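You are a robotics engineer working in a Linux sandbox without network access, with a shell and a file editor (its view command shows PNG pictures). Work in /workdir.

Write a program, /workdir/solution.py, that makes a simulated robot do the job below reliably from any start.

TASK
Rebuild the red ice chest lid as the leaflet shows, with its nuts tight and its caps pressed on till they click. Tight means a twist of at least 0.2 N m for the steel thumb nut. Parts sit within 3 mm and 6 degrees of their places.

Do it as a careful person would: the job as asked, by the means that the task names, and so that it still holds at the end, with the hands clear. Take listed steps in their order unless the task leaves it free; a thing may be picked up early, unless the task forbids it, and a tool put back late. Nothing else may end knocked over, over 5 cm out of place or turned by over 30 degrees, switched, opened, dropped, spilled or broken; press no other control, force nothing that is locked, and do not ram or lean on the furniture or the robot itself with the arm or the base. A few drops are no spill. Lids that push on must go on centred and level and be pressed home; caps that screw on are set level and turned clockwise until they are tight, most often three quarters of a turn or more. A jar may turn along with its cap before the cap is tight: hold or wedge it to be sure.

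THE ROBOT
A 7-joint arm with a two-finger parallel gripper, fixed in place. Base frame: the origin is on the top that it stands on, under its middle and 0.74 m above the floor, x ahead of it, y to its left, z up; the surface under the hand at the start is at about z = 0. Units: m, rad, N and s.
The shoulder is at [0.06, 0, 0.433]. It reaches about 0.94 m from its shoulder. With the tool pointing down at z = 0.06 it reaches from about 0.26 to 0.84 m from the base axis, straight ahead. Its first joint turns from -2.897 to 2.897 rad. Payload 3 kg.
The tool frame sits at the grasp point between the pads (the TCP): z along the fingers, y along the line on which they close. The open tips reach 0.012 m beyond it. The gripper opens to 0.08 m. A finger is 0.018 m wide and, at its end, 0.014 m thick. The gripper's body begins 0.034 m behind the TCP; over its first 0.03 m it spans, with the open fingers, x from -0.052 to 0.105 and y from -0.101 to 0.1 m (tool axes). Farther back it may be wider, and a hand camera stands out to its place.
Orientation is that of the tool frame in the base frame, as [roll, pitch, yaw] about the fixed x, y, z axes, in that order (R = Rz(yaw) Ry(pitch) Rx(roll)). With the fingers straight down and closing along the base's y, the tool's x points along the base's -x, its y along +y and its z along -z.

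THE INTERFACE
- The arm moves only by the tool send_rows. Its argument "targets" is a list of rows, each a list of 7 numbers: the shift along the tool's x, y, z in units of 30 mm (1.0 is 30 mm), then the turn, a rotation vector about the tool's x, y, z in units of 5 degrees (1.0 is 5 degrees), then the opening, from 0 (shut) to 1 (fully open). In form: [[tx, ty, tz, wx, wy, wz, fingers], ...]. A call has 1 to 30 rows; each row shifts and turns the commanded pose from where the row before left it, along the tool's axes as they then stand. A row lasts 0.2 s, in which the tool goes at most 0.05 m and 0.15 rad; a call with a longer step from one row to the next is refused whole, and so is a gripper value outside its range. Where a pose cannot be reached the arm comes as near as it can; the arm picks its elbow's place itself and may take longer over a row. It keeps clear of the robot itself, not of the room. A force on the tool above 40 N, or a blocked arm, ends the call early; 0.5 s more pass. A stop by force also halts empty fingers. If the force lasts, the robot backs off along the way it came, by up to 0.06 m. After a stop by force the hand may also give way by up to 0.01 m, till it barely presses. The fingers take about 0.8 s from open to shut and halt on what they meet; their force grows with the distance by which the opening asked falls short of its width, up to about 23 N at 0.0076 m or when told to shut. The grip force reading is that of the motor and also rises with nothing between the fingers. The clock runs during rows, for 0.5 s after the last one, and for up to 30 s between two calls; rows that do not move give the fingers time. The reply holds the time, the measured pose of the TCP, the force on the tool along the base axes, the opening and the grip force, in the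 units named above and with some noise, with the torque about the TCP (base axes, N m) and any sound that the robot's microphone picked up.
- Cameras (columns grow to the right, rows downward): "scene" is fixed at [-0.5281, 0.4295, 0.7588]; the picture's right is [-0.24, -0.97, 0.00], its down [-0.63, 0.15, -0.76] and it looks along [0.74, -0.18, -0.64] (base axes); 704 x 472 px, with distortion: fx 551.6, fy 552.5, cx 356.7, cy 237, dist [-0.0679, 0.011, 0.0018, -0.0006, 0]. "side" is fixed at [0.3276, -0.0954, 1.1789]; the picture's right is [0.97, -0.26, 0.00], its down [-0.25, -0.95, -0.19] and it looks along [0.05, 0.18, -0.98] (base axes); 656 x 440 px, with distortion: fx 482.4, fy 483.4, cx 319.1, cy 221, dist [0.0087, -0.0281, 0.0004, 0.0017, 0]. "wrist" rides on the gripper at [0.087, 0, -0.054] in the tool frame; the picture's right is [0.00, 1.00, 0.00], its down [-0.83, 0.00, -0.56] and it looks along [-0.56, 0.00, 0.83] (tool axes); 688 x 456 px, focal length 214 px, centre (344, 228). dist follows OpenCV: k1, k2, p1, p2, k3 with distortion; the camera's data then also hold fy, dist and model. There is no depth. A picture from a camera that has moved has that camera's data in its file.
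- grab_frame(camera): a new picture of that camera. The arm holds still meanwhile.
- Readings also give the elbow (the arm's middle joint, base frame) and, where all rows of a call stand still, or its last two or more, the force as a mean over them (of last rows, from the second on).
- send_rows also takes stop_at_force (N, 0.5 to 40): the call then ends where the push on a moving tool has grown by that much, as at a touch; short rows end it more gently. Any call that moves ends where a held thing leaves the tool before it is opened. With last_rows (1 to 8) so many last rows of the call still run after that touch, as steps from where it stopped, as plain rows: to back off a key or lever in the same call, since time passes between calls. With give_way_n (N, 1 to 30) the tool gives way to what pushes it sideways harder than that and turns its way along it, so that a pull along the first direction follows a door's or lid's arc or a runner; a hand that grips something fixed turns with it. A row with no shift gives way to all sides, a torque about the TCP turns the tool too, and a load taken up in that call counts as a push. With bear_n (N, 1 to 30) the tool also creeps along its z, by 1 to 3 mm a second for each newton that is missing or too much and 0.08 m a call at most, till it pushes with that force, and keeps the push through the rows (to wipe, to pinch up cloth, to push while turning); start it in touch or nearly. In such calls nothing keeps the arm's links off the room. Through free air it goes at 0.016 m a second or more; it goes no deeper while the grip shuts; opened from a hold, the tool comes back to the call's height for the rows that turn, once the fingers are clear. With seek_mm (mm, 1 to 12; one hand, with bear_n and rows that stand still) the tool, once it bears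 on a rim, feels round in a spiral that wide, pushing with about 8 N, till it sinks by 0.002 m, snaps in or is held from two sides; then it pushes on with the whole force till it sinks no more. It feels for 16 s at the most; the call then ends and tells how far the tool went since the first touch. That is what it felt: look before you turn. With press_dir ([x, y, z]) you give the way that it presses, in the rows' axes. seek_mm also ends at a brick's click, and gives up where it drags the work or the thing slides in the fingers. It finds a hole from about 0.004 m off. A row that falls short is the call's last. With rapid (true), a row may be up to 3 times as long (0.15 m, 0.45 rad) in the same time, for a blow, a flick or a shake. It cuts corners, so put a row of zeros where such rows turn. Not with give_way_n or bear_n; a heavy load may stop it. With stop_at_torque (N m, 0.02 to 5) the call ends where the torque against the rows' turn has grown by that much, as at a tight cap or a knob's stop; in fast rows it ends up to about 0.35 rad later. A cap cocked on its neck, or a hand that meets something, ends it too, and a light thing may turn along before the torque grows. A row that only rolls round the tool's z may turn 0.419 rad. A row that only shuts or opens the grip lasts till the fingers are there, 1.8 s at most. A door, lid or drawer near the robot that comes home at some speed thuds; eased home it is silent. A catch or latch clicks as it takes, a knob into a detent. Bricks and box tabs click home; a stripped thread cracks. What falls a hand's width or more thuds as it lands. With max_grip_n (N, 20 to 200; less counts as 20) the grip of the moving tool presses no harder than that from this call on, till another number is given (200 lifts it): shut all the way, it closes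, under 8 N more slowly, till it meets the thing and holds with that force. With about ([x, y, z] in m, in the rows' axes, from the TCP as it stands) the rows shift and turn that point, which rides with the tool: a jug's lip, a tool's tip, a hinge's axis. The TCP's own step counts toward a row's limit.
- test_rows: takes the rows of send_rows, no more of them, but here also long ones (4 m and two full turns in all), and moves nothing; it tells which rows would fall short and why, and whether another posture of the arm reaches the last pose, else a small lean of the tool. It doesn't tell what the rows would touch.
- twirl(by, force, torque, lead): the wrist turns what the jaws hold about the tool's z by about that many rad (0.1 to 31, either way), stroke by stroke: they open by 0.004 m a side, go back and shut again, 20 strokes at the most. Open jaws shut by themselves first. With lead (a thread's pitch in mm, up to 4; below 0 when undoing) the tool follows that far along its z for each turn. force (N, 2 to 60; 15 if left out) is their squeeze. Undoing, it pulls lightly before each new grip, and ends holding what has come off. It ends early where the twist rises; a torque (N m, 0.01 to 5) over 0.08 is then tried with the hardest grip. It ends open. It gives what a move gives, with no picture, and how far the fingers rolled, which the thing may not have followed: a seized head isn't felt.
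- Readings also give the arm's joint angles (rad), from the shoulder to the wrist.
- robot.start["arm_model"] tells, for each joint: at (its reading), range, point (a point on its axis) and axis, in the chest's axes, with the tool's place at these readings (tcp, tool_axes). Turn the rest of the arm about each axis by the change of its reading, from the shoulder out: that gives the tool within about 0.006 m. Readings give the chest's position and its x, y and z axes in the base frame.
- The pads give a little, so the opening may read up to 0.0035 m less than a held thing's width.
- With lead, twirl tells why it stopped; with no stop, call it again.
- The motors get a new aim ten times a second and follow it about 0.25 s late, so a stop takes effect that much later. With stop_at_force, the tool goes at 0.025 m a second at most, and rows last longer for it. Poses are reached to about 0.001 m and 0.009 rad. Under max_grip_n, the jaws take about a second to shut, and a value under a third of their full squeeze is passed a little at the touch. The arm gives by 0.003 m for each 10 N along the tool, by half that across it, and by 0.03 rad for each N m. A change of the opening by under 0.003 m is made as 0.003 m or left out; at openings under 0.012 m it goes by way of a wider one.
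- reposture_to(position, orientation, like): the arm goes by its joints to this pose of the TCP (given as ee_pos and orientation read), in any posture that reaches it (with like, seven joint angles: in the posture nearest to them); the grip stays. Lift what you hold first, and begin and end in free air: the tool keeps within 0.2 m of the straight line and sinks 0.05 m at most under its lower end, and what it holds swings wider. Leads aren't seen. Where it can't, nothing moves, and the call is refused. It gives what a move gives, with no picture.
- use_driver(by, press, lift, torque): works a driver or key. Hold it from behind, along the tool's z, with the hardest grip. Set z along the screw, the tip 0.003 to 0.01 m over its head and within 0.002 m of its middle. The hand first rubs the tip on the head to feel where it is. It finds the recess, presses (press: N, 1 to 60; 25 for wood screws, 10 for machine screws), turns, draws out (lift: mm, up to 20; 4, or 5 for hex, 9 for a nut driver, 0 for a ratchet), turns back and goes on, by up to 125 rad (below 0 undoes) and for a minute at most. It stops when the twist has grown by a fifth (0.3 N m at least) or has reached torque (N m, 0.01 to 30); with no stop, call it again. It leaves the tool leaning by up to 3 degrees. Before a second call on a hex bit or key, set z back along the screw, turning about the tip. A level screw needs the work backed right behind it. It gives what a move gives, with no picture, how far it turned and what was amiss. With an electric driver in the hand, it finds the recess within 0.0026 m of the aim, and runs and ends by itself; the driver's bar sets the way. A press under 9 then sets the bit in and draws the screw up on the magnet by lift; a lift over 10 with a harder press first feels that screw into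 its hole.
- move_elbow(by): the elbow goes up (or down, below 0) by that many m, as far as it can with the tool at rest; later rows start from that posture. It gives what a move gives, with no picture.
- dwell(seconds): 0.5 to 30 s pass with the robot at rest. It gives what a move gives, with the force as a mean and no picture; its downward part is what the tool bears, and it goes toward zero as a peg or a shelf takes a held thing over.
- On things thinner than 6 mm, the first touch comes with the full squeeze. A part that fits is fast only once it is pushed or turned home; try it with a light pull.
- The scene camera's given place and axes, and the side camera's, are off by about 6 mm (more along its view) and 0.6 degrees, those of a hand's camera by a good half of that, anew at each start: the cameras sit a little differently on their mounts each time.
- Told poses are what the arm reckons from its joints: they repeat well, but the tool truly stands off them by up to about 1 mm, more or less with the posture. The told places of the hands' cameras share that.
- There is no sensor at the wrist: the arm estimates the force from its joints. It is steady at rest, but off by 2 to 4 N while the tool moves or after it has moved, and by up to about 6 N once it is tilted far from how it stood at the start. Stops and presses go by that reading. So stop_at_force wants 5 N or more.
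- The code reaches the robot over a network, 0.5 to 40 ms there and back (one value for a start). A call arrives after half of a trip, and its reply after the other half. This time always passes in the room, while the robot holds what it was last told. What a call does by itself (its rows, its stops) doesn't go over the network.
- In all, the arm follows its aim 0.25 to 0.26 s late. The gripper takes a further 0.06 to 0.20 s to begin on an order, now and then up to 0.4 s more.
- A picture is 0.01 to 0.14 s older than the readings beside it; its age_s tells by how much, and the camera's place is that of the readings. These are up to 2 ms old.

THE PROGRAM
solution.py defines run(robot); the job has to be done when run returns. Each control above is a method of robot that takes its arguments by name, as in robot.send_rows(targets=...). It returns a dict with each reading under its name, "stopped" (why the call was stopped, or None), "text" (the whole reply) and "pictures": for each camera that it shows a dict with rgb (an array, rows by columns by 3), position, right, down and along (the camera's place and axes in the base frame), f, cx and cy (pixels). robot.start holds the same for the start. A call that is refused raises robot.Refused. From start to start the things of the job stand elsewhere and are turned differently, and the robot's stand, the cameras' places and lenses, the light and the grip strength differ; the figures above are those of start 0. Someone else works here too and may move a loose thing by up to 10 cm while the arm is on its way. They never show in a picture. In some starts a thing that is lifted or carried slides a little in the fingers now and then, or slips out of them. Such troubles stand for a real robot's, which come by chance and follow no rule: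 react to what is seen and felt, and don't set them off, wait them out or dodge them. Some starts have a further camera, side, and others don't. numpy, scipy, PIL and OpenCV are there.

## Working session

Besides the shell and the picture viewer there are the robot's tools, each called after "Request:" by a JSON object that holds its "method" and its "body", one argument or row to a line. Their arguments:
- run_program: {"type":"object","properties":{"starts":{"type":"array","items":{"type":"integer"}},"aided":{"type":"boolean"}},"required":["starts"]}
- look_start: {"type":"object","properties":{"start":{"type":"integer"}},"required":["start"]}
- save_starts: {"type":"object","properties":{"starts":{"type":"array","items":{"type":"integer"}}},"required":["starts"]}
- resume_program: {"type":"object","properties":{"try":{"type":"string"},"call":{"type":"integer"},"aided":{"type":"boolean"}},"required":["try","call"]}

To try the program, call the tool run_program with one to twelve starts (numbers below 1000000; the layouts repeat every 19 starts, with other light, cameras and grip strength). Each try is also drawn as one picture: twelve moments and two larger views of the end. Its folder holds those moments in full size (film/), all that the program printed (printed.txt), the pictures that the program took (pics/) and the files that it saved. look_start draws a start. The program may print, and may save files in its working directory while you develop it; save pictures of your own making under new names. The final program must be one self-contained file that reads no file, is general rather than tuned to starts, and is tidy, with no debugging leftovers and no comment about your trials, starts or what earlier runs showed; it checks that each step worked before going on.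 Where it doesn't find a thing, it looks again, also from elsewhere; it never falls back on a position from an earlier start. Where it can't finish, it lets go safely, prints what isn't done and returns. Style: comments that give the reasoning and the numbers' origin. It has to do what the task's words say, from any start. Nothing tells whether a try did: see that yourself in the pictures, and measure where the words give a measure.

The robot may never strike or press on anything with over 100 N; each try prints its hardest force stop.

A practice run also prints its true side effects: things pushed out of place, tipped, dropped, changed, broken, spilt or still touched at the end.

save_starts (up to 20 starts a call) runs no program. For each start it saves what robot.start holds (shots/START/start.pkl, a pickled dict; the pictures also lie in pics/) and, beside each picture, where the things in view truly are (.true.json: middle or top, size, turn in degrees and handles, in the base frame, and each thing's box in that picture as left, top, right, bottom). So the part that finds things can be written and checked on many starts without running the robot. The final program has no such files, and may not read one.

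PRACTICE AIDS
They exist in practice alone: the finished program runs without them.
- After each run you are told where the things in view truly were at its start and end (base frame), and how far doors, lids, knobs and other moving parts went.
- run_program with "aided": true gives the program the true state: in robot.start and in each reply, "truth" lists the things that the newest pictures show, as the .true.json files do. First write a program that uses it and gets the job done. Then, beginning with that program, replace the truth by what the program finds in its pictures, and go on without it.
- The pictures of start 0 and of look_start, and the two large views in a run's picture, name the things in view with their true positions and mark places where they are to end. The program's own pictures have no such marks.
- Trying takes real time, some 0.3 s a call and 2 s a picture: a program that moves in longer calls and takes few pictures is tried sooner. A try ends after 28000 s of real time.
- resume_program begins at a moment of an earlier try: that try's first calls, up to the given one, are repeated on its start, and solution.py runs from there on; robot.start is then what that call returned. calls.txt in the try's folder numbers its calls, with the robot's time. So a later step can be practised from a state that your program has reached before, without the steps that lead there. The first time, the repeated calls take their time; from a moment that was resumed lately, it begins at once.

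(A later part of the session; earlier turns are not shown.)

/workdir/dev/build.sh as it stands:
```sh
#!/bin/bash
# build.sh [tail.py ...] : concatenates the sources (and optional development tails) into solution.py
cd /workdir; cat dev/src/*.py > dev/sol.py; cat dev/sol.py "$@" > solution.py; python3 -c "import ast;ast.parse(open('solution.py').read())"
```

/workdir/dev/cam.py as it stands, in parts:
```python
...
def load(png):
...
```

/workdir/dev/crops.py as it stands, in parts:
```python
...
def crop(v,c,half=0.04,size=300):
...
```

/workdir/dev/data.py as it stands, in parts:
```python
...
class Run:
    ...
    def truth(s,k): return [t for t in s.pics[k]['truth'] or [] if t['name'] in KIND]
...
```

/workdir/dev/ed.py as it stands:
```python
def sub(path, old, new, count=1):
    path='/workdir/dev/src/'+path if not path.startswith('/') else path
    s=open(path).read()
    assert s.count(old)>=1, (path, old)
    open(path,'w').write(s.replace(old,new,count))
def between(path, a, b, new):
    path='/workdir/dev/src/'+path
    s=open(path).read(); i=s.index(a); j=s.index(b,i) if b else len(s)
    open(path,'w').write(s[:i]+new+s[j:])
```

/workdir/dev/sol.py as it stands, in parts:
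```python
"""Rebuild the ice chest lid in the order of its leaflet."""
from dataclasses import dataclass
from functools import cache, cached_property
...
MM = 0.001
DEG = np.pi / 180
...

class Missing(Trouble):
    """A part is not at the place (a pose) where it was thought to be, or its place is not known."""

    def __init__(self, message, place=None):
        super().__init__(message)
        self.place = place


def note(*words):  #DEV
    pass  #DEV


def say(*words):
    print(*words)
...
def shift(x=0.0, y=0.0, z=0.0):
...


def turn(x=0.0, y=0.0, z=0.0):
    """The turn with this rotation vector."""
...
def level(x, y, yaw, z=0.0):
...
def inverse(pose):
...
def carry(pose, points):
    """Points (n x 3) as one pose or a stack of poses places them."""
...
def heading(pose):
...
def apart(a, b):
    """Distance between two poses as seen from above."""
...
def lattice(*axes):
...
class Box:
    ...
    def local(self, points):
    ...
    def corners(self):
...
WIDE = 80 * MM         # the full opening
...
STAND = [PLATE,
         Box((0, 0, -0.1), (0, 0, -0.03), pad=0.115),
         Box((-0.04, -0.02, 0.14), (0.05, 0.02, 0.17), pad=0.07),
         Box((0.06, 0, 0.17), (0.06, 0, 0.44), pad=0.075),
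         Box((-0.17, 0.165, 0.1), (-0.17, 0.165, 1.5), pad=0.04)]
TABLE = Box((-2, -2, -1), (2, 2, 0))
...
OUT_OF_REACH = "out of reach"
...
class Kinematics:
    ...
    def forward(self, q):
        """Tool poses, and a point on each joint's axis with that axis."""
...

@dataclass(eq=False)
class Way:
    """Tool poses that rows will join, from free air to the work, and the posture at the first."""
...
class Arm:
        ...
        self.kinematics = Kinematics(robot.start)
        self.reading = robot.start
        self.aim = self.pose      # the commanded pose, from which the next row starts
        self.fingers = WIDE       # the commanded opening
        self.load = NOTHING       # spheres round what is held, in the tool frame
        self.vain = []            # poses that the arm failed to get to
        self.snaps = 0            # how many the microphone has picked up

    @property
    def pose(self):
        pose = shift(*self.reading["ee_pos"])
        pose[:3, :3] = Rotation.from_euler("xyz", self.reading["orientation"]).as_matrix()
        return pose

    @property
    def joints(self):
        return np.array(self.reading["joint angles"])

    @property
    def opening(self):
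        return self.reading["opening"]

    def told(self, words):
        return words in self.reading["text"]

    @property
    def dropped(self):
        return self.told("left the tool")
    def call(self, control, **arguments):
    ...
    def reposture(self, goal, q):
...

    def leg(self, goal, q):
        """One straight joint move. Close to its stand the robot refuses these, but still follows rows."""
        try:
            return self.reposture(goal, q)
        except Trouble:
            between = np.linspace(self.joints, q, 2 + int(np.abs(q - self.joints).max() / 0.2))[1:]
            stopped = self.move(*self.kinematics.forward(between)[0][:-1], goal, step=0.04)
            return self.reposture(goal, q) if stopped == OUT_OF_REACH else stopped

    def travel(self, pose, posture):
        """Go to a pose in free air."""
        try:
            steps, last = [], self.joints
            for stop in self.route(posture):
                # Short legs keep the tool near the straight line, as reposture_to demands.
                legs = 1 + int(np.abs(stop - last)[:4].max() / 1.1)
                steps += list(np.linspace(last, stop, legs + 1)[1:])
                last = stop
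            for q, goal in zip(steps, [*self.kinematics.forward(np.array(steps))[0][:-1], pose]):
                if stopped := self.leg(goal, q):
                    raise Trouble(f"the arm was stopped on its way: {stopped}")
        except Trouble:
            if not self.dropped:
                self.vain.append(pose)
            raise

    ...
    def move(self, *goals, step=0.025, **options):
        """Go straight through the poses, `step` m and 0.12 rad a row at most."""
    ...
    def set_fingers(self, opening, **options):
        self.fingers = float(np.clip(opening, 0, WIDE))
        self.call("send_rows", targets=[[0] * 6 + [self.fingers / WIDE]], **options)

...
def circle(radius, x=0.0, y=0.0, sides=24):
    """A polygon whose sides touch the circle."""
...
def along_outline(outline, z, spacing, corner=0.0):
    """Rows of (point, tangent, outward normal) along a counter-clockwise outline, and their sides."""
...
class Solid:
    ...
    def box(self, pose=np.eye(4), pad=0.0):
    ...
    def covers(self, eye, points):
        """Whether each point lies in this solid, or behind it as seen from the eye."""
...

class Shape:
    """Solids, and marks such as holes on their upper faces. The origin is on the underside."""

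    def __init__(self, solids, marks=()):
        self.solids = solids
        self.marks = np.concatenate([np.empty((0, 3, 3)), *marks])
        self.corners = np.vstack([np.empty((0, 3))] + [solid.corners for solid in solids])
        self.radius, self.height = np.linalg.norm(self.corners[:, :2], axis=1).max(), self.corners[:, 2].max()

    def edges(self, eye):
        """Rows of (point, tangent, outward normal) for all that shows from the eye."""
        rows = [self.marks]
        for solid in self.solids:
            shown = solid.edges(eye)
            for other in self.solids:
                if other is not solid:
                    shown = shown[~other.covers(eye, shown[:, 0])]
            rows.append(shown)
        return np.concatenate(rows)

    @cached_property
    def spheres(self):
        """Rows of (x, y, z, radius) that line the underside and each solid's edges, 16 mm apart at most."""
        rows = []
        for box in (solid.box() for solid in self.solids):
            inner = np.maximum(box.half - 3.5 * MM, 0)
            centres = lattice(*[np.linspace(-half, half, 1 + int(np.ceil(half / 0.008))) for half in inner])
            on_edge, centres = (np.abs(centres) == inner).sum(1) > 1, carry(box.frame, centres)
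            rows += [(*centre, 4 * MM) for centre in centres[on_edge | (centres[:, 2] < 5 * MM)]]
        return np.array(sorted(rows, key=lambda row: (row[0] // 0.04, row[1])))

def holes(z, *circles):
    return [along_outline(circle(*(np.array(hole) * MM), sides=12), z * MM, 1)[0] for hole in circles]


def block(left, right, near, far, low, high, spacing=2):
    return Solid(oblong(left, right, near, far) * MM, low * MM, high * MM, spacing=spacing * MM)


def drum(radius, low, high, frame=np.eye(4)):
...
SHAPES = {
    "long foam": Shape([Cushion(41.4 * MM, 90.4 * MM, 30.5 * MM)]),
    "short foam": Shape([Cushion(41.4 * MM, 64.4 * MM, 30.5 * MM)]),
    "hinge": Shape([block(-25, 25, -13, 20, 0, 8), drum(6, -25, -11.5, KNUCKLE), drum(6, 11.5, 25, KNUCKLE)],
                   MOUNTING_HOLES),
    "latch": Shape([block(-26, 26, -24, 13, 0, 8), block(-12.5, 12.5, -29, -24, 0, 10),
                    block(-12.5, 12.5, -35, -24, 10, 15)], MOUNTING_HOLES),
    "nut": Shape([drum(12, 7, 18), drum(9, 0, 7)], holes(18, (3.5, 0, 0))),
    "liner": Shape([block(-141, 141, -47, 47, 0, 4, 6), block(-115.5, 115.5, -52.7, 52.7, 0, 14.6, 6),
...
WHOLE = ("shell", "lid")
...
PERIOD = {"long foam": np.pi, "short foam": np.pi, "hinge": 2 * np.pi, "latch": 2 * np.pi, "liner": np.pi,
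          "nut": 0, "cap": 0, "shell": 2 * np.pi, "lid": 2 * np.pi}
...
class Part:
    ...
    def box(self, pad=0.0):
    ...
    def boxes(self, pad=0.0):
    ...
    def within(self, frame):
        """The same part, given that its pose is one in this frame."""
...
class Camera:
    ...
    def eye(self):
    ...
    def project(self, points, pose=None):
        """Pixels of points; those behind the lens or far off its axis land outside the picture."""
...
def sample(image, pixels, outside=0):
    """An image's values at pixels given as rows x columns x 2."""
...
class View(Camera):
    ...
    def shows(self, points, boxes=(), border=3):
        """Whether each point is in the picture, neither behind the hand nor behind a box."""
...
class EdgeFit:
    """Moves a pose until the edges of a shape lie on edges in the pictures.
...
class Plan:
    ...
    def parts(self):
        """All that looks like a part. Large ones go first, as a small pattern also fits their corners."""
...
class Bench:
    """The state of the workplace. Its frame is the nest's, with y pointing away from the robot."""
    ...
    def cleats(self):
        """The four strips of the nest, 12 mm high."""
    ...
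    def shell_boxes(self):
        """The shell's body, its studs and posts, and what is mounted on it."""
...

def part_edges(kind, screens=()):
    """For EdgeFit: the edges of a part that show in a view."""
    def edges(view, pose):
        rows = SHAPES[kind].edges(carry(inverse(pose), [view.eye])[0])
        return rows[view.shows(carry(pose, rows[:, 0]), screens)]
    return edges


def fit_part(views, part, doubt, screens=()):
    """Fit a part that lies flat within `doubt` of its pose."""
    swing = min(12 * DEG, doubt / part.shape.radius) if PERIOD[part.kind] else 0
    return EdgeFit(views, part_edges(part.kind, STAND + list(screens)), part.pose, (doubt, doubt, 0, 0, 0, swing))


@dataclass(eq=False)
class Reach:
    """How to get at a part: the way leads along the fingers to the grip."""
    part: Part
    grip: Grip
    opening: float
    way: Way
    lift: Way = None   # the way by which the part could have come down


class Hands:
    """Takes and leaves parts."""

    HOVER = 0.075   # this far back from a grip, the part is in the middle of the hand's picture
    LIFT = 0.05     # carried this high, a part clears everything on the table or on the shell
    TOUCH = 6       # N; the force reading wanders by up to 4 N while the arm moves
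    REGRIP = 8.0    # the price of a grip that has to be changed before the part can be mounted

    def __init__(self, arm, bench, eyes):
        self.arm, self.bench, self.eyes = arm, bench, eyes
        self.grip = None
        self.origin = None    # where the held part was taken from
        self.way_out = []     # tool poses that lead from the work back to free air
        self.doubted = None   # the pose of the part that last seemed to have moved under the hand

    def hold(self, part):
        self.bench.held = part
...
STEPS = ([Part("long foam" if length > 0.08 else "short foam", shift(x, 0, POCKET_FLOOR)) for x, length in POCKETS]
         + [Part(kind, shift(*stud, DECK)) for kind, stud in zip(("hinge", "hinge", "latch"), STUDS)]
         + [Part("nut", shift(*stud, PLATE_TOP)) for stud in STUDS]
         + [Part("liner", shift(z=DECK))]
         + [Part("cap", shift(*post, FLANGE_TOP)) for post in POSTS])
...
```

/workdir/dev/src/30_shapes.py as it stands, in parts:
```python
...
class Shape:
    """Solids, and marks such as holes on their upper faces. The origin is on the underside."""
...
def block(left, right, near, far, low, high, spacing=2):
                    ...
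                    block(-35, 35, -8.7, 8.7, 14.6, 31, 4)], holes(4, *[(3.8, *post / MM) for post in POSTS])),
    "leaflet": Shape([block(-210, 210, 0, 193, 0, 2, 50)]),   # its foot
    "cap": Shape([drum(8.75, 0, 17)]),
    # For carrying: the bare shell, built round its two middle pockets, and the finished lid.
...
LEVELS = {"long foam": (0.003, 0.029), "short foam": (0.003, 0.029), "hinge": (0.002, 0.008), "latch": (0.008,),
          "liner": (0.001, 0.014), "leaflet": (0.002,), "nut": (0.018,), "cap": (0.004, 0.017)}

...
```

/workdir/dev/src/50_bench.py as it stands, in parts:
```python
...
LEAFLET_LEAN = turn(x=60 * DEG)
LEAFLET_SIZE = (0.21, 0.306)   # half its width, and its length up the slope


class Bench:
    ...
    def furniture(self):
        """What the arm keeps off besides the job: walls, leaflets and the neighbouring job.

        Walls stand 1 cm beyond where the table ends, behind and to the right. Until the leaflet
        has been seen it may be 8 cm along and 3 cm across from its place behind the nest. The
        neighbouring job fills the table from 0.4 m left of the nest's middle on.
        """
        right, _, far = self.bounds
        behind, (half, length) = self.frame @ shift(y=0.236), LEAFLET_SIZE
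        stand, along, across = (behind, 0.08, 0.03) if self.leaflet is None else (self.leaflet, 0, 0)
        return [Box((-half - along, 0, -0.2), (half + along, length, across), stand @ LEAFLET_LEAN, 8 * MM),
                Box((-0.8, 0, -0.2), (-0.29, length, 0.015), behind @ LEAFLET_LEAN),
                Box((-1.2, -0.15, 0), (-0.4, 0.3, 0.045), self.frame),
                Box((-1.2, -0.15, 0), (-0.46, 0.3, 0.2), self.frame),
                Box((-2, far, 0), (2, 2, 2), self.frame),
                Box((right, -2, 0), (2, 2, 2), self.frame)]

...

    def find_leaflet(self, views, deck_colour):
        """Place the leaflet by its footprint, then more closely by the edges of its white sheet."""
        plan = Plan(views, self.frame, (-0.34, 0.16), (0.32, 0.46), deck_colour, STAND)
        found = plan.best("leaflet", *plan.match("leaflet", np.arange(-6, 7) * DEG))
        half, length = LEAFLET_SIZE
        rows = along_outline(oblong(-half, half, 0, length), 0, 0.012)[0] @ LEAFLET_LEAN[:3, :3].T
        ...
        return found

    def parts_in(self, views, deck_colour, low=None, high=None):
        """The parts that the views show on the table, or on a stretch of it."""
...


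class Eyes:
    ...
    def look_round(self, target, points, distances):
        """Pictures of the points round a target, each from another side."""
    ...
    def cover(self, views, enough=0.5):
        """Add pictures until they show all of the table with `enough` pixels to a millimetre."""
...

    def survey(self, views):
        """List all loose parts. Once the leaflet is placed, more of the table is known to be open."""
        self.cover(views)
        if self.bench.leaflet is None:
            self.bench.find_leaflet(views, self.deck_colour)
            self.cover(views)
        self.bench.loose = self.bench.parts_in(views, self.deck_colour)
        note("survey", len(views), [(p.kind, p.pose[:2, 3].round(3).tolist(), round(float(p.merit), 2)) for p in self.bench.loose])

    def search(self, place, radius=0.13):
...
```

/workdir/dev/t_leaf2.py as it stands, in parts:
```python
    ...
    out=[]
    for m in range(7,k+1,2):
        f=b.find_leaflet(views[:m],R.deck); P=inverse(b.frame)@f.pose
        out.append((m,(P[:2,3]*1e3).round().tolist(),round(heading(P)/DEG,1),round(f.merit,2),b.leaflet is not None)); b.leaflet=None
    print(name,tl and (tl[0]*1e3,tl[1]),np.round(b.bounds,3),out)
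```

View /tmp/a.png

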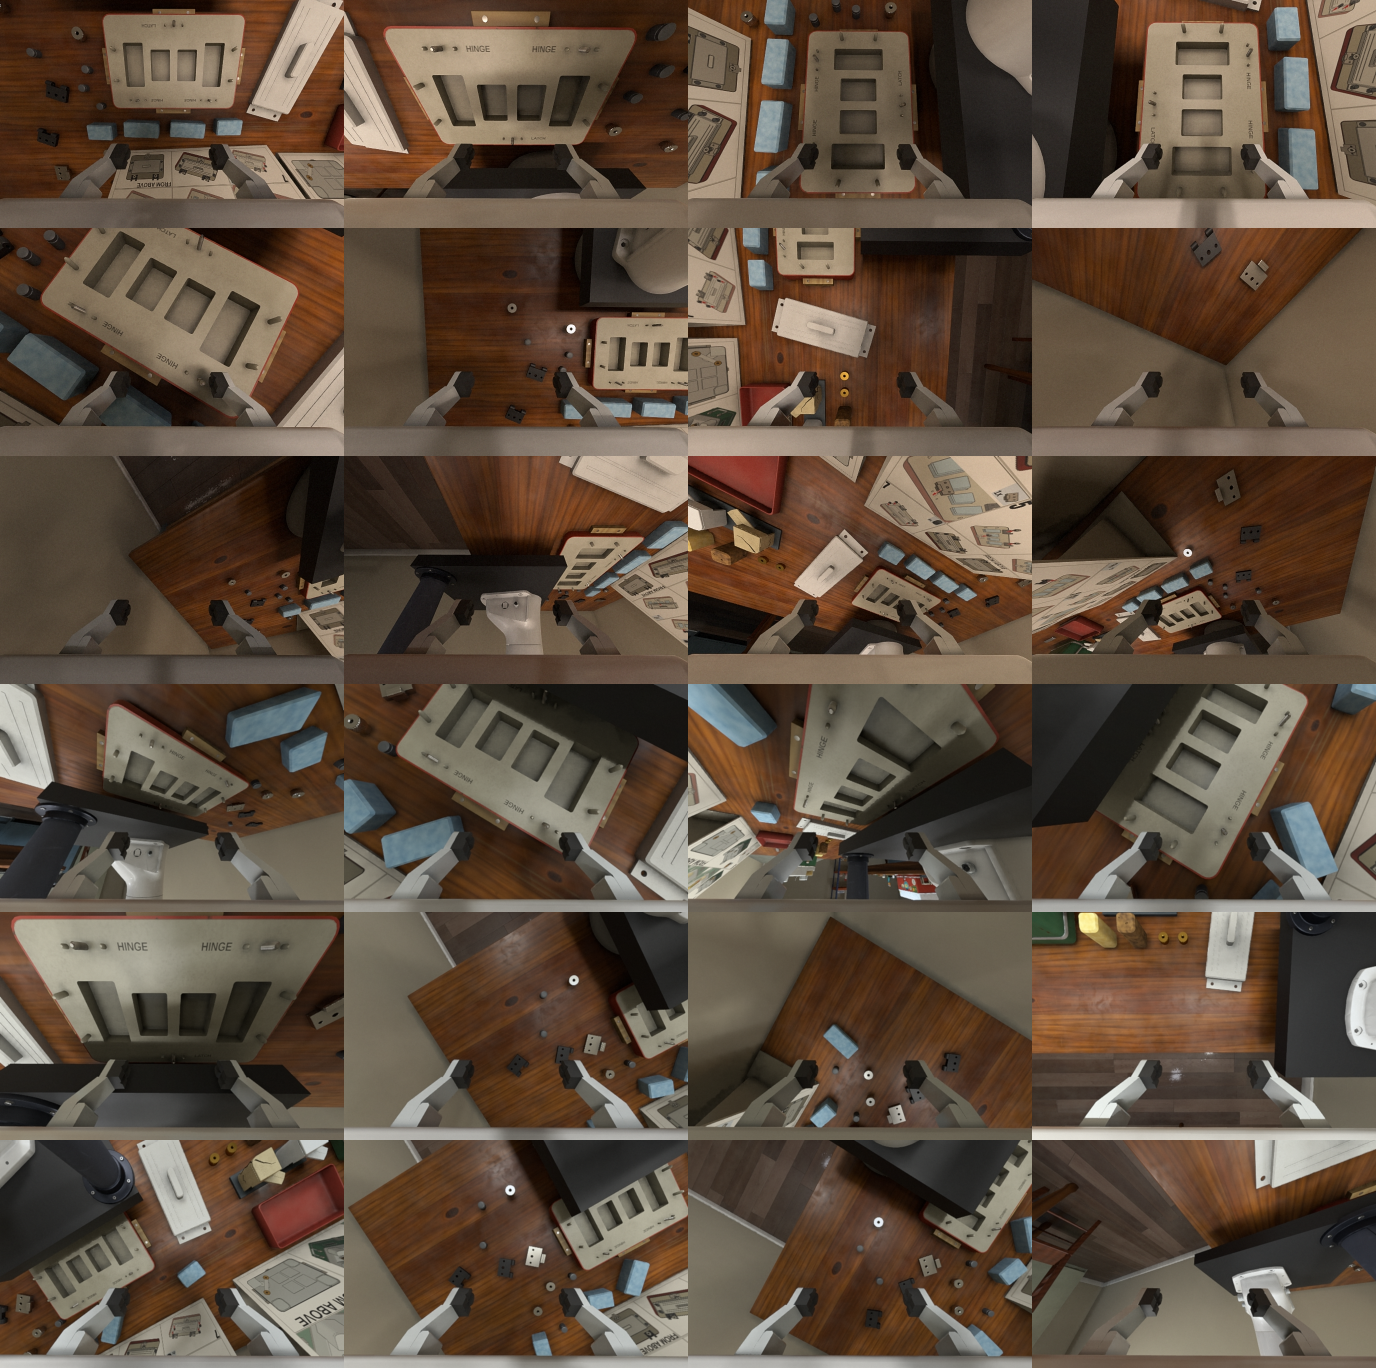

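```bash
cd /workdir/dev; python3 - <<'EOF'
from ed import *
between('50_bench.py','    def find_leaflet(self','    def parts_in(','''    def find_leaflet(self, views, paleness):
        """Place the leaflet where its lower and right edges best part the white sheet from the wood."""
        half, slope = LEAFLET_SIZE[0], LEAFLET_LEAN[:3, 1]
        pairs = [((x, 0, 0) + gap * slope, (x, -gap, 0))
                 for x, gap in lattice(np.linspace(-half, half, 16), (3 * MM, 8 * MM))]
        pairs += [((half - gap, 0, 0) + up * slope, (half + gap, 0, 0) + up * slope)
                  for up, gap in lattice(np.arange(0.01, 0.09, 0.01), (3 * MM, 8 * MM))]
        poses = np.array([self.frame @ level(*place) for place in lattice(
            np.arange(-0.09, 0.09, 4 * MM), np.arange(0.2, 0.27, 3 * MM), np.arange(-5, 6) * DEG)])
        points, scores = carry(poses, np.reshape(pairs, (-1, 3))), 0.0
        for view in [view for view in views if apart(view.pose, self.frame @ shift(y=LEAFLET_BEHIND)) < 0.6]:
            pixels = view.project(points)
            wood = sample(np.clip((view.redness - paleness - 0.12) / 0.16, 0, 1).astype(np.float32), pixels)
            seen = sample(view.clear, pixels)
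            scores += ((wood[:, 1::2] - wood[:, ::2]) * seen[:, 1::2] * seen[:, ::2]).sum(1)
        self.leaflet = poses[np.argmax(scores)]

''')
sub('50_bench.py',"LEAFLET_SIZE = (0.21, 0.306)   # half its width, and its length up the slope\n","LEAFLET_SIZE = (0.21, 0.306)   # half its width, and its length up the slope\nLEAFLET_BEHIND = 0.236         # its foot stands about this far behind the nest's middle\n")
sub('50_bench.py',"self.frame @ shift(y=0.236), LEAFLET_SIZE","self.frame @ shift(y=LEAFLET_BEHIND), LEAFLET_SIZE")
between('50_bench.py','    def survey(self, views):','        self.bench.loose = self.bench.parts_in(views','''    def survey(self, views):
        """List all loose parts. Once the leaflet is placed, more of the table is known to be open."""
        if self.bench.leaflet is None:
            corner = carry(self.bench.frame, lattice(np.arange(0.12, 0.31, 0.03), (0.16, 0.19), (0,)))
            views += self.look_round(corner.mean(0), corner, (0.24, 0.24))
            self.bench.find_leaflet(views, self.paleness)
            note("leaflet", (inverse(self.bench.frame) @ self.bench.leaflet)[:2, 3] / MM)
        self.cover(views)
''')
sub('30_shapes.py','''    "leaflet": Shape([block(-210, 210, 0, 193, 0, 2, 50)]),   # its foot\n''','')
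sub('30_shapes.py',''' "leaflet": (0.002,),''','')
EOF
bash build.sh; python3 - <<'EOF'
s=open('/workdir/dev/t_leaf2.py').read()
s=s.replace("f=b.find_leaflet(views[:m],R.deck); P=inverse(b.frame)@f.pose","b.find_leaflet(views[:m],pal); P=inverse(b.frame)@b.leaflet").replace(",round(f.merit,2),b.leaflet is not None","").replace("range(7,k+1,2)","range(5,k+1,2)").replace("round(heading(P)/DEG,1)","round(float(heading(P)/DEG),1)")
open('/workdir/dev/t_leaf2.py','w').write(s)
EOF
time python3 t_leaf2.py 022_start{1,2,3,5,6,7,9,10,11,12,13,15}
```

```text
022_start1 (array([  6. , 241.5, 133. ]), 0.0) [ 0.61 -0.64  0.43] [(5, [2.0, 248.0], 0.0), (7, [14.0, 245.0], 0.0), (9, [14.0, 245.0], 0.0), (11, [18.0, 245.0], 0.0), (13, [22.0, 245.0], 0.0), (15, [18.0, 245.0], 0.0), (17, [18.0, 245.0], 0.0), (19, [22.0, 245.0], 0.0)]
022_start2 (array([  0. , 235.5, 133. ]), 0.0) [ 0.61 -0.38  0.43] [(5, [2.0, 236.0], 0.0), (7, [2.0, 236.0], 0.0), (9, [2.0, 236.0], 0.0), (11, [2.0, 236.0], 0.0), (13, [6.0, 236.0], 0.0)]
022_start3 (array([ -3. , 239.5, 133. ]), 0.0) [ 0.61 -0.37  0.43] [(5, [-74.0, 242.0], 0.0), (7, [-42.0, 245.0], 0.0), (9, [-14.0, 242.0], -1.0), (11, [-2.0, 245.0], 1.0), (13, [-2.0, 245.0], 1.0)]
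022_start5 (array([  1. , 235.5, 133. ]), 0.0) [ 0.61 -0.39  0.43] [(5, [6.0, 236.0], 0.0), (7, [6.0, 236.0], 0.0), (9, [6.0, 236.0], 0.0), (11, [6.0, 236.0], 0.0), (13, [2.0, 236.0], -1.0)]
022_start6 (array([-67. , 219.5, 133. ]), 3.0) [ 0.61 -0.39  0.43] [(5, [-58.0, 224.0], 3.0), (7, [-58.0, 224.0], 3.0), (9, [-58.0, 224.0], 3.0), (11, [-58.0, 221.0], 3.0), (13, [-58.0, 221.0], 3.0)]
022_start7 (array([  0. , 235.5, 133. ]), 0.0) [ 0.61 -0.41  0.43] [(5, [2.0, 239.0], 0.0), (7, [-6.0, 239.0], 0.0), (9, [2.0, 239.0], 0.0), (11, [6.0, 239.0], 1.0), (13, [6.0, 239.0], 1.0)]
022_start9 (array([-42. , 220.5, 133. ]), 0.0) [ 0.61 -0.39  0.43] [(5, [-38.0, 224.0], -1.0), (7, [-38.0, 224.0], -1.0), (9, [-38.0, 224.0], 0.0), (11, [-38.0, 224.0], -1.0), (13, [-38.0, 221.0], -1.0)]
022_start10 (array([ 10. , 236.5, 133. ]), -1.0) [ 0.62 -0.39  0.43] [(5, [-42.0, 242.0], 0.0), (7, [18.0, 242.0], -1.0), (9, [18.0, 242.0], 0.0), (11, [34.0, 239.0], -1.0), (13, [14.0, 239.0], -1.0)]
022_start11 (array([  0. , 235.5, 133. ]), 0.0) [ 0.62 -0.39  0.43] [(5, [2.0, 239.0], 0.0), (7, [2.0, 239.0], 0.0), (9, [2.0, 239.0], 0.0), (11, [30.0, 239.0], 0.0), (13, [18.0, 236.0], 0.0), (15, [18.0, 236.0], 0.0)]
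022_start12 (array([  0. , 235.5, 133. ]), 0.0) [ 0.61 -0.38  0.43] [(5, [6.0, 239.0], 0.0), (7, [26.0, 239.0], 0.0), (9, [26.0, 236.0], 0.0), (11, [26.0, 236.0], 0.0), (13, [6.0, 236.0], 0.0)]
022_start13 (array([  0. , 235.5, 133. ]), 0.0) [ 0.61 -0.38  0.43] [(5, [2.0, 239.0], 0.0), (7, [14.0, 239.0], 0.0), (9, [14.0, 236.0], 0.0), (11, [10.0, 236.0], 0.0)]
022_start15 (array([ 23. , 220.5, 133. ]), 0.0) [ 0.61 -0.41  0.43] [(5, [30.0, 224.0], 0.0), (7, [30.0, 224.0], 0.0), (9, [30.0, 224.0], 1.0), (11, [30.0, 221.0], 1.0), (13, [30.0, 221.0], 1.0)]
real	1m10.012s
user	1m10.861s
sys	0m4.540s
```

```bash
cd /workdir/dev; python3 - <<'EOF'
from ed import *
sub('50_bench.py',"lattice(np.arange(0.01, 0.09, 0.01), (3 * MM, 8 * MM))]","lattice(np.arange(2, 26, 4) * MM, (3 * MM, 8 * MM, 14 * MM))]")
EOF
bash build.sh; sed -i 's/range(5,k+1,2)/(7,10,k)/' t_leaf2.py; time python3 t_leaf2.py 022_start{1,2,3,5,6,7,9,10,11,12,13,15}
```

```text
022_start1 (array([  6. , 241.5, 133. ]), 0.0) [ 0.61 -0.64  0.43] [(7, [14.0, 245.0], 0.0), (10, [14.0, 245.0], 0.0), (19, [14.0, 245.0], 0.0)]
022_start2 (array([  0. , 235.5, 133. ]), 0.0) [ 0.61 -0.38  0.43] [(7, [2.0, 236.0], 0.0), (10, [2.0, 239.0], 0.0), (13, [2.0, 236.0], 0.0)]
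022_start3 (array([ -3. , 239.5, 133. ]), 0.0) [ 0.61 -0.37  0.43] [(7, [-30.0, 206.0], -3.0), (10, [-2.0, 242.0], -1.0), (13, [-2.0, 245.0], 1.0)]
022_start5 (array([  1. , 235.5, 133. ]), 0.0) [ 0.61 -0.39  0.43] [(7, [6.0, 236.0], 0.0), (10, [6.0, 236.0], 0.0), (14, [6.0, 236.0], 0.0)]
022_start6 (array([-67. , 219.5, 133. ]), 3.0) [ 0.61 -0.39  0.43] [(7, [-58.0, 224.0], 3.0), (10, [-58.0, 224.0], 3.0), (13, [-58.0, 221.0], 3.0)]
022_start7 (array([  0. , 235.5, 133. ]), 0.0) [ 0.61 -0.41  0.43] [(7, [82.0, 239.0], 1.0), (10, [2.0, 239.0], 0.0), (14, [6.0, 239.0], 1.0)]
022_start9 (array([-42. , 220.5, 133. ]), 0.0) [ 0.61 -0.39  0.43] [(7, [-38.0, 224.0], 0.0), (10, [-38.0, 224.0], 0.0), (14, [-34.0, 221.0], -1.0)]
022_start10 (array([ 10. , 236.5, 133. ]), -1.0) [ 0.62 -0.39  0.43] [(7, [14.0, 242.0], 0.0), (10, [14.0, 242.0], -1.0), (14, [14.0, 239.0], 0.0)]
022_start11 (array([  0. , 235.5, 133. ]), 0.0) [ 0.62 -0.39  0.43] [(7, [2.0, 239.0], 0.0), (10, [2.0, 239.0], 0.0), (15, [2.0, 236.0], 0.0)]
022_start12 (array([  0. , 235.5, 133. ]), 0.0) [ 0.61 -0.38  0.43] [(7, [6.0, 239.0], 0.0), (10, [6.0, 239.0], 0.0), (13, [6.0, 236.0], 0.0)]
022_start13 (array([  0. , 235.5, 133. ]), 0.0) [ 0.61 -0.38  0.43] [(7, [2.0, 239.0], 0.0), (10, [2.0, 239.0], 0.0), (11, [2.0, 239.0], 0.0)]
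022_start15 (array([ 23. , 220.5, 133. ]), 0.0) [ 0.61 -0.41  0.43] [(7, [30.0, 224.0], 0.0), (10, [30.0, 221.0], 1.0), (13, [26.0, 221.0], 1.0)]
real	0m53.576s
user	0m53.102s
sys	0m4.213s
```

```bash
cd /workdir/dev; python3 - <<'EOF'
from ed import *
sub('50_bench.py',"LEAFLET_SIZE = (0.21, 0.306) ","LEAFLET_SIZE = (0.214, 0.306)")
EOF
bash build.sh; python3 crops.py
```

```text
(no output)
```

View /tmp/a.png

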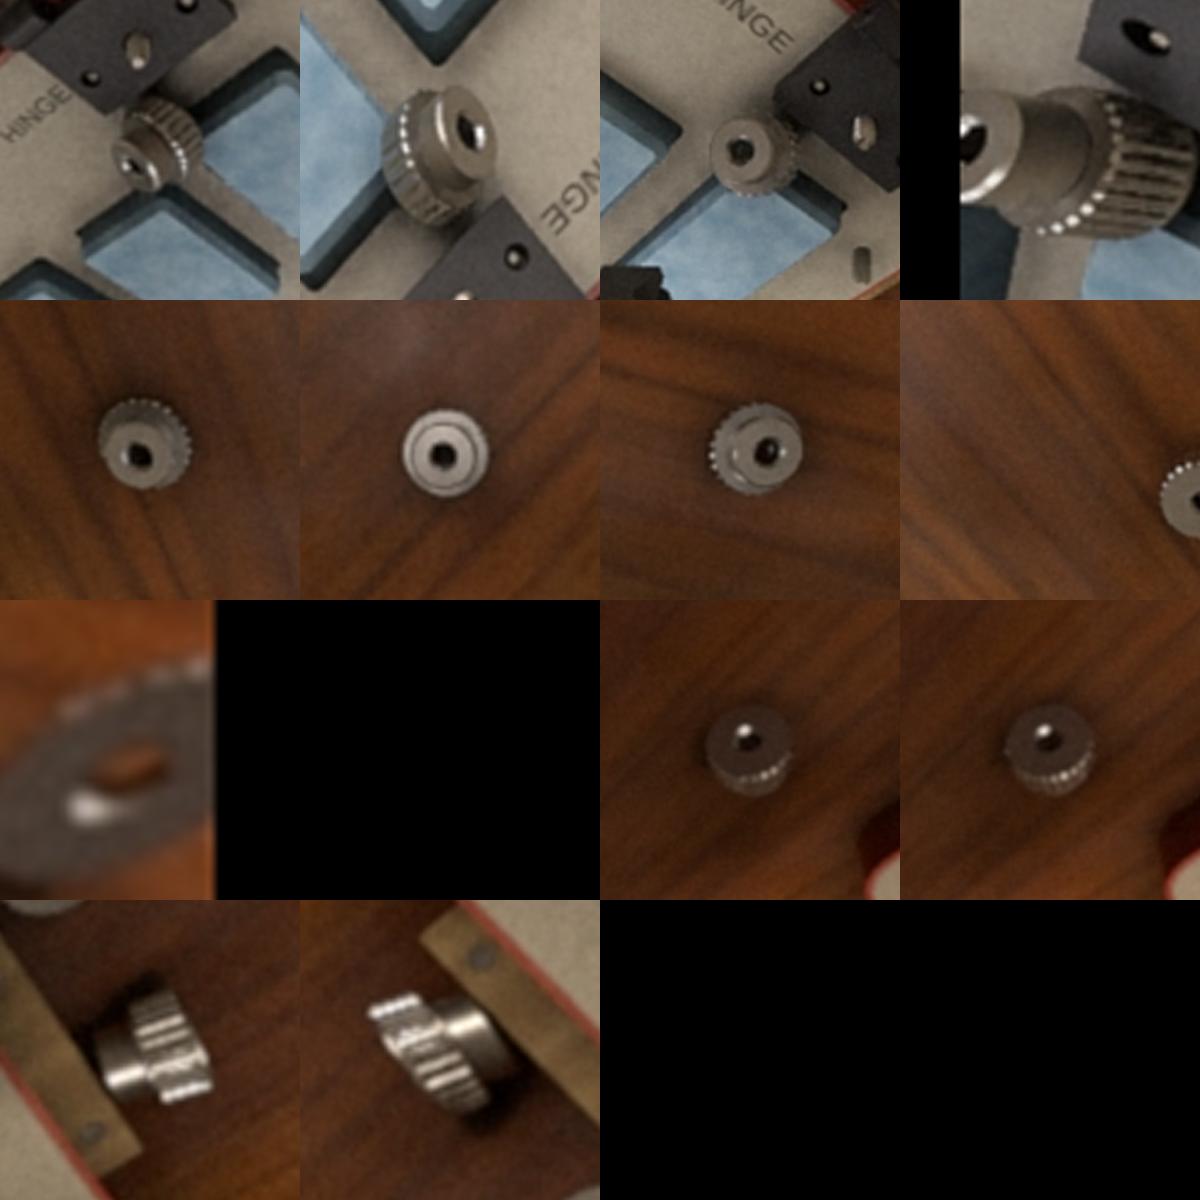

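```bash
cd /workdir/dev; cat > t_nut.py <<'EOF'
from data import *
import sol
cases=[]
for r in sorted(glob.glob('/workdir/runs/022_*'))[:9]:
    R=Run(r.split('/')[-1]); n=0
    for k,p in enumerate(R.pics):
        for t in R.truth(k):
            if t['name']=='steel thumb nut' and t['tilt']==0 and t['centre'][2]<0.012 and n<8:
                v=R.view(k); c=np.array(t['centre'])
                if np.linalg.norm(v.eye-c)<0.19 and v.shows(np.array([c]),STAND,15)[0]:
                    cases.append(([v],shift(c[0],c[1],0),False)); n+=1
print(len(cases))
side=[]
for run,ks,c in (('022_start11',(52,53,54),(0.521,-0.082,0.041)),('022_start11',(56,57,58),(0.702,-0.112,0.009)),('022_start2',(48,49),(0.55,-0.207,0.012))):
    R=Run(run); views=[R.view(k) for k in ks]
    print([ (t['centre'],t['yaw'],t['tilt']) for k in ks for t in R.truth(k) if np.linalg.norm(np.array(t['centre'])-c)<0.01][:1])
    side.append((views,np.array(c)))
def shape(r1,zs,r2,rh,h=18):
    return Shape([drum(r1,zs,h),drum(r2,0,zs),drum(rh,0.2,h-0.2)][:2],holes(h,(rh,0,0)))
def score(*a):
    SHAPES['nut']=shape(*a)
    f=[fit_part(v,Part('nut',p),3*MM) for v,p,_ in cases]
    return np.mean([x.support for x in f]),np.mean([x.count for x in f])
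for a in [(12,7,9,3.5),(12,9,8,3.5),(12,9,8,3),(12,8,8,3),(11.5,9,8,3),(12.3,9,8,3),(12,10,8,3),(12,9,7,3),(12,9,9,3),(12,9,8,2.5),(12,9,8,3,17.5)]:
    print(a,np.round(score(*a),3),flush=True)
pickle.dump(side,open('/tmp/side.pkl','wb'))
EOF
time python3 t_nut.py
```

```text
38
[([0.521, -0.082, 0.041], -133.0, 138)]
[([0.702, -0.112, 0.009], 2.0, 180)]
[([0.55, -0.207, 0.012], 95.0, 67)]
(12, 7, 9, 3.5) [ 0.61 59.24]
(12, 9, 8, 3.5) [ 0.63 59.5 ]
(12, 9, 8, 3) [ 0.64 60.55]
(12, 8, 8, 3) [ 0.67 63.08]
(11.5, 9, 8, 3) [ 0.4  38.58]
(12.3, 9, 8, 3) [ 0.66 61.4 ]
(12, 10, 8, 3) [ 0.62 58.97]
(12, 9, 7, 3) [ 0.64 59.16]
(12, 9, 9, 3) [ 0.63 60.76]
(12, 9, 8, 2.5) [ 0.61 57.92]
(12, 9, 8, 3, 17.5) [ 0.61 57.03]
real	0m40.770s
user	0m38.611s
sys	0m1.658s
```

```bash
cd /workdir/dev; cp -r src src_v3; python3 - <<'EOF'
from ed import *
# ---- head
between('00_head.py','class Missing(Trouble):','def note(','''class Missing(Trouble):
    """A part is not at the place (a pose) where it was thought to be, or its place is not known."""

    def __init__(self, message, place=None):
        super().__init__(message)
        self.place = place


class Blocked(Missing):
    """The hand has no way to get at a part."""


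''')

# ---- robot
between('20_robot.py','    def leg(self, goal, q):','    def travel(self','''    def leg(self, goal, q):
        """One straight joint move.

        reposture_to swings the tool at up to 0.4 m/s, which is too brisk with a part in the hand, and
        it is refused close to the robot's stand. Rows then trace the same arc, at 0.1 m/s with a load.
        """
        if not len(self.load):
            with suppress(Trouble):
                return self.reposture(goal, q)
        arc = np.linspace(self.joints, q, 2 + int(np.abs(q - self.joints).max() / 0.2))[1:-1]
        stopped = self.move(*self.kinematics.forward(arc)[0], goal, step=0.02 if len(self.load) else 0.04)
        if stopped:
            return self.reposture(goal, q) if stopped == OUT_OF_REACH else stopped
        # Rows leave the elbow to the robot. Small steps bring it to its place and keep the tool still.
        with suppress(Trouble):
            for like in np.linspace(self.joints, q, 1 + int(np.abs(q - self.joints).max() / 0.25))[1:]:
                stopped = stopped or self.reposture(goal, like)
        return stopped

''')
sub('00_head.py','from dataclasses import','from contextlib import suppress\nfrom dataclasses import')
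sub('20_robot.py','''        self.call("send_rows", targets=[[0] * 6 + [self.fingers / WIDE]], **options)''','''        for _ in range(2):   # a stop by force halts the fingers, but makes the hand give way
            if not self.call("send_rows", targets=[[0] * 6 + [self.fingers / WIDE]], **options):
                break
            self.aim = self.pose''')

# ---- shapes
between('30_shapes.py','class Shape:','    @cached_property\n    def spheres','''class Shape:
    """Solids, and marks such as holes on their faces. The origin is on the underside."""

    def __init__(self, solids, marks=()):
        self.solids = solids
        self.marks = np.concatenate([np.empty((0, 3, 3)), *marks])
        self.corners = np.vstack([solid.corners for solid in solids])
        self.middle = (self.corners.min(0) + self.corners.max(0)) / 2
        self.radius, self.height = np.linalg.norm(self.corners[:, :2], axis=1).max(), self.corners[:, 2].max()

    def edges(self, eye):
        """Rows of (point, tangent, outward normal) for all that shows from the eye."""
        rows = []
        for own, shown in [(None, self.marks)] + [(solid, solid.edges(eye)) for solid in self.solids]:
            for solid in self.solids:
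                if solid is not own:
                    shown = shown[~solid.covers(eye, shown[:, 0])]
            rows.append(shown)
        return np.concatenate(rows)

''')
between('30_shapes.py','def holes(z','def block(','''def holes(length, *circles):
    """Both mouths of holes (radius, x, y) that run up from the underside, just off the faces."""
    return [along_outline(circle(*(np.array(hole) * MM), sides=12), z * MM, 1)[0]
            for hole, z in product(circles, (-0.2, length + 0.2))]


''')
sub('30_shapes.py','Shape([drum(12, 7, 18), drum(9, 0, 7)], holes(18, (3.5, 0, 0)))','Shape([drum(12.1, 8, 18), drum(8, 0, 8)], holes(18, (3.2, 0, 0)))')
sub('30_shapes.py','''    @property
    def spheres(self):
        return np.c_[carry(self.pose''','''    @property
    def middle(self):
        return carry(self.pose, [self.shape.middle])[0]

    @property
    def awry(self):
        """Whether it lies otherwise than flat on the table."""
        return self.kind not in WHOLE and (self.pose[2, 2] < 0.999 or self.pose[2, 3] > 1 * MM)

    @property
    def spheres(self):
        return np.c_[carry(self.pose''')
EOF
python3 - <<'EOF'
import re
s=open('/workdir/dev/src/60_hands.py').read()
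i=s.index('def part_edges('); j=s.index('@dataclass(eq=False)\nclass Reach')
open('/workdir/dev/src/60_hands.py','w').write(s[:i]+s[j:])
s=open('/workdir/dev/src/45_finding.py').read()
head='''
def part_edges(kind, screens=()):
    """For EdgeFit: the edges of a part that show in a view."""
    def edges(view, pose):
        rows = SHAPES[kind].edges(carry(inverse(pose), [view.eye])[0])
        return rows[view.shows(carry(pose, rows[:, 0]), [*STAND, *screens])]
    return edges


def swing_of(part, doubt):
    """The turn that moves a part's rim by `doubt`, 12 degrees at most; none for an upright drum."""
    return min(12 * DEG, doubt / part.shape.radius) if PERIOD[part.kind] or abs(part.pose[2, 2]) < 0.999 else 0


def fit_part(views, part, doubt, screens=(), rise=0.0, lean=0.0):
    """Fit a part that may have slid by `doubt`, and may lie higher or lower and lean otherwise."""
    return EdgeFit(views, part_edges(part.kind, screens), part.pose,
                   (doubt, doubt, rise, lean, lean, swing_of(part, doubt)), pivot=shift(*part.middle))


def ways_to_lie(kind, spot, doubt, boxes):
    """A part on each face that it can rest on, turned all round, and lowered at a spot onto upright boxes."""
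    shape = SHAPES[kind]
    leans = {"nut": [(0, 0), (35, 0), (66, 0), (90, 0), (135, 0), (180, 0)],   # at 66 degrees it rests on both rims
             "cap": [(0, 0), (90, 0), (180, 0)], "liner": [(0, 0)],
             "long foam": [(0, 0), (25, 0), (0, 40), (0, 90), (90, 0)],
             "hinge": [(0, 0), (180, 0), (90, 0), (-90, 0), (0, 90), (0, -90), (30, 0), (-30, 0), (0, 30), (0, -30)]}
    for lean in leans.get(kind, leans["long foam" if "foam" in kind else "hinge"]):
        pose = turn(*np.array(lean) * DEG) @ shift(*-shape.middle)
        step = 2 * swing_of(Part(kind, pose), doubt) or 2 * np.pi
        for yaw in np.arange(0, (PERIOD[kind] if lean == (0, 0) else 0) or 2 * np.pi, step):
            part = Part(kind, level(*spot[:2], yaw) @ pose, 1.0)
            # Only what is under its inner half surely bears it.
            under = carry(part.pose, shape.middle + (shape.spheres[:, :3] - shape.middle) / 2)
            tops = [box.corners()[:, 2].max() for box in boxes if (np.abs(box.local(under)[:, :2]) < box.half[:2]).all(1).any()]
            yield part.within(shift(z=max(tops) - carry(part.pose, shape.corners)[:, 2].min()))


def fit_stray(views, guesses, doubt, screens):
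    """The pose that best explains the views, among the guesses and what lies near them; with its support."""
    def better(part, *spread):
        fit = fit_part(views, part, spread[0], screens, *spread[1:])
        return Part(part.kind, fit.pose, fit.support * min(1, fit.count / 40))

    parts = [better(guess, doubt, 4 * MM * guess.awry) for guess in guesses]
    lean = min(20 * DEG, 0.015 / parts[0].shape.radius)
    for keep, scale in ((8, 1), (4, 0.7), (2, 0.4)):
        parts = sorted(parts, key=lambda part: -part.merit)[:keep]
        parts = [max(part, better(part, 4 * MM * scale, 5 * MM * scale, lean * scale), key=lambda part: part.merit)
                 for part in parts]
    return max(parts, key=lambda part: part.merit)


def changes(before, after):
    """How clearly (0 to 1) each pixel has changed, beyond what exposure or a pixel's shift explains."""
    old, near = before.tones + np.median(after.tones - before.tones), np.ones((3, 3), np.uint8)
    excess = np.maximum(after.tones - cv2.dilate(old, near), cv2.erode(old, near) - after.tones).max(-1)
    return np.clip((excess - 0.05) / 0.1, 0, 1).astype(np.float32)

'''
open('/workdir/dev/src/45_finding.py','w').write(head+s)
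EOF
bash build.sh; cat > t_stray.py <<'EOF'
from data import *
from crops import crop
import sol
def draw(v,part,c,half=0.04,size=300):
    im=crop(v,c,half,size); p=v.project(np.array([c]))[0]; r=half*214/np.linalg.norm(v.eye-c)*1.1
    rows=part_edges(part.kind)(v,part.pose)
    for q in (v.project(carry(part.pose,rows[:,0]))-p)*size/2/r+size/2: cv2.circle(im,tuple(q.round().astype(int).tolist()),1,(0,255,0),-1)
    return im
if __name__=='__main__':
  rows=[]
  for run,ks,c in (('022_start11',(52,53,54),(0.521,-0.082,0.041)),('022_start11',(56,57,58),(0.702,-0.112,0.009)),('022_start2',(48,49,49),(0.55,-0.207,0.012)),('022_start15',(89,90,90),(0.432,-0.275,0.012))):
    R=Run(run); views=[R.view(k) for k in ks]; b=Bench(); b.frame=b.nest=b.shell=R.pics[ks[0]]['shell']; b.mounted=STEPS[:7]
    t0=time.time(); c=np.array(c); spot=c+(0.004,-0.003,0)
    g=list(ways_to_lie('nut',spot,0.01,[TABLE]+b.cleats()+b.shell_boxes()))
    p=fit_stray(views,g,0.01,b.shell_boxes())
    print(len(g),round(p.merit,2),(p.middle-c)/MM,np.degrees(np.arccos(p.pose[2,2])).round(),round(time.time()-t0,1))
    rows.append(np.hstack([draw(v,p,c) for v in views]))
  cv2.imwrite('/tmp/a.png',np.vstack(rows)[...,::-1])
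EOF
sed -i 's/pose = turn(\*np.array(lean) \* DEG) @/pose = turn(*np.array(lean) * DEG) @/' src/45_finding.py; python3 t_stray.py
```

```text
62 0.6 [ 0.35 -1.02 -0.02] 138.0 5.3
62 0.7 [ 1.49 -0.91 -0.22] 178.0 4.3
62 0.57 [-5.8  -2.64  1.35] 66.0 4.5
62 0.85 [ 2.63  0.4  -1.2 ] 56.0 4.4
```

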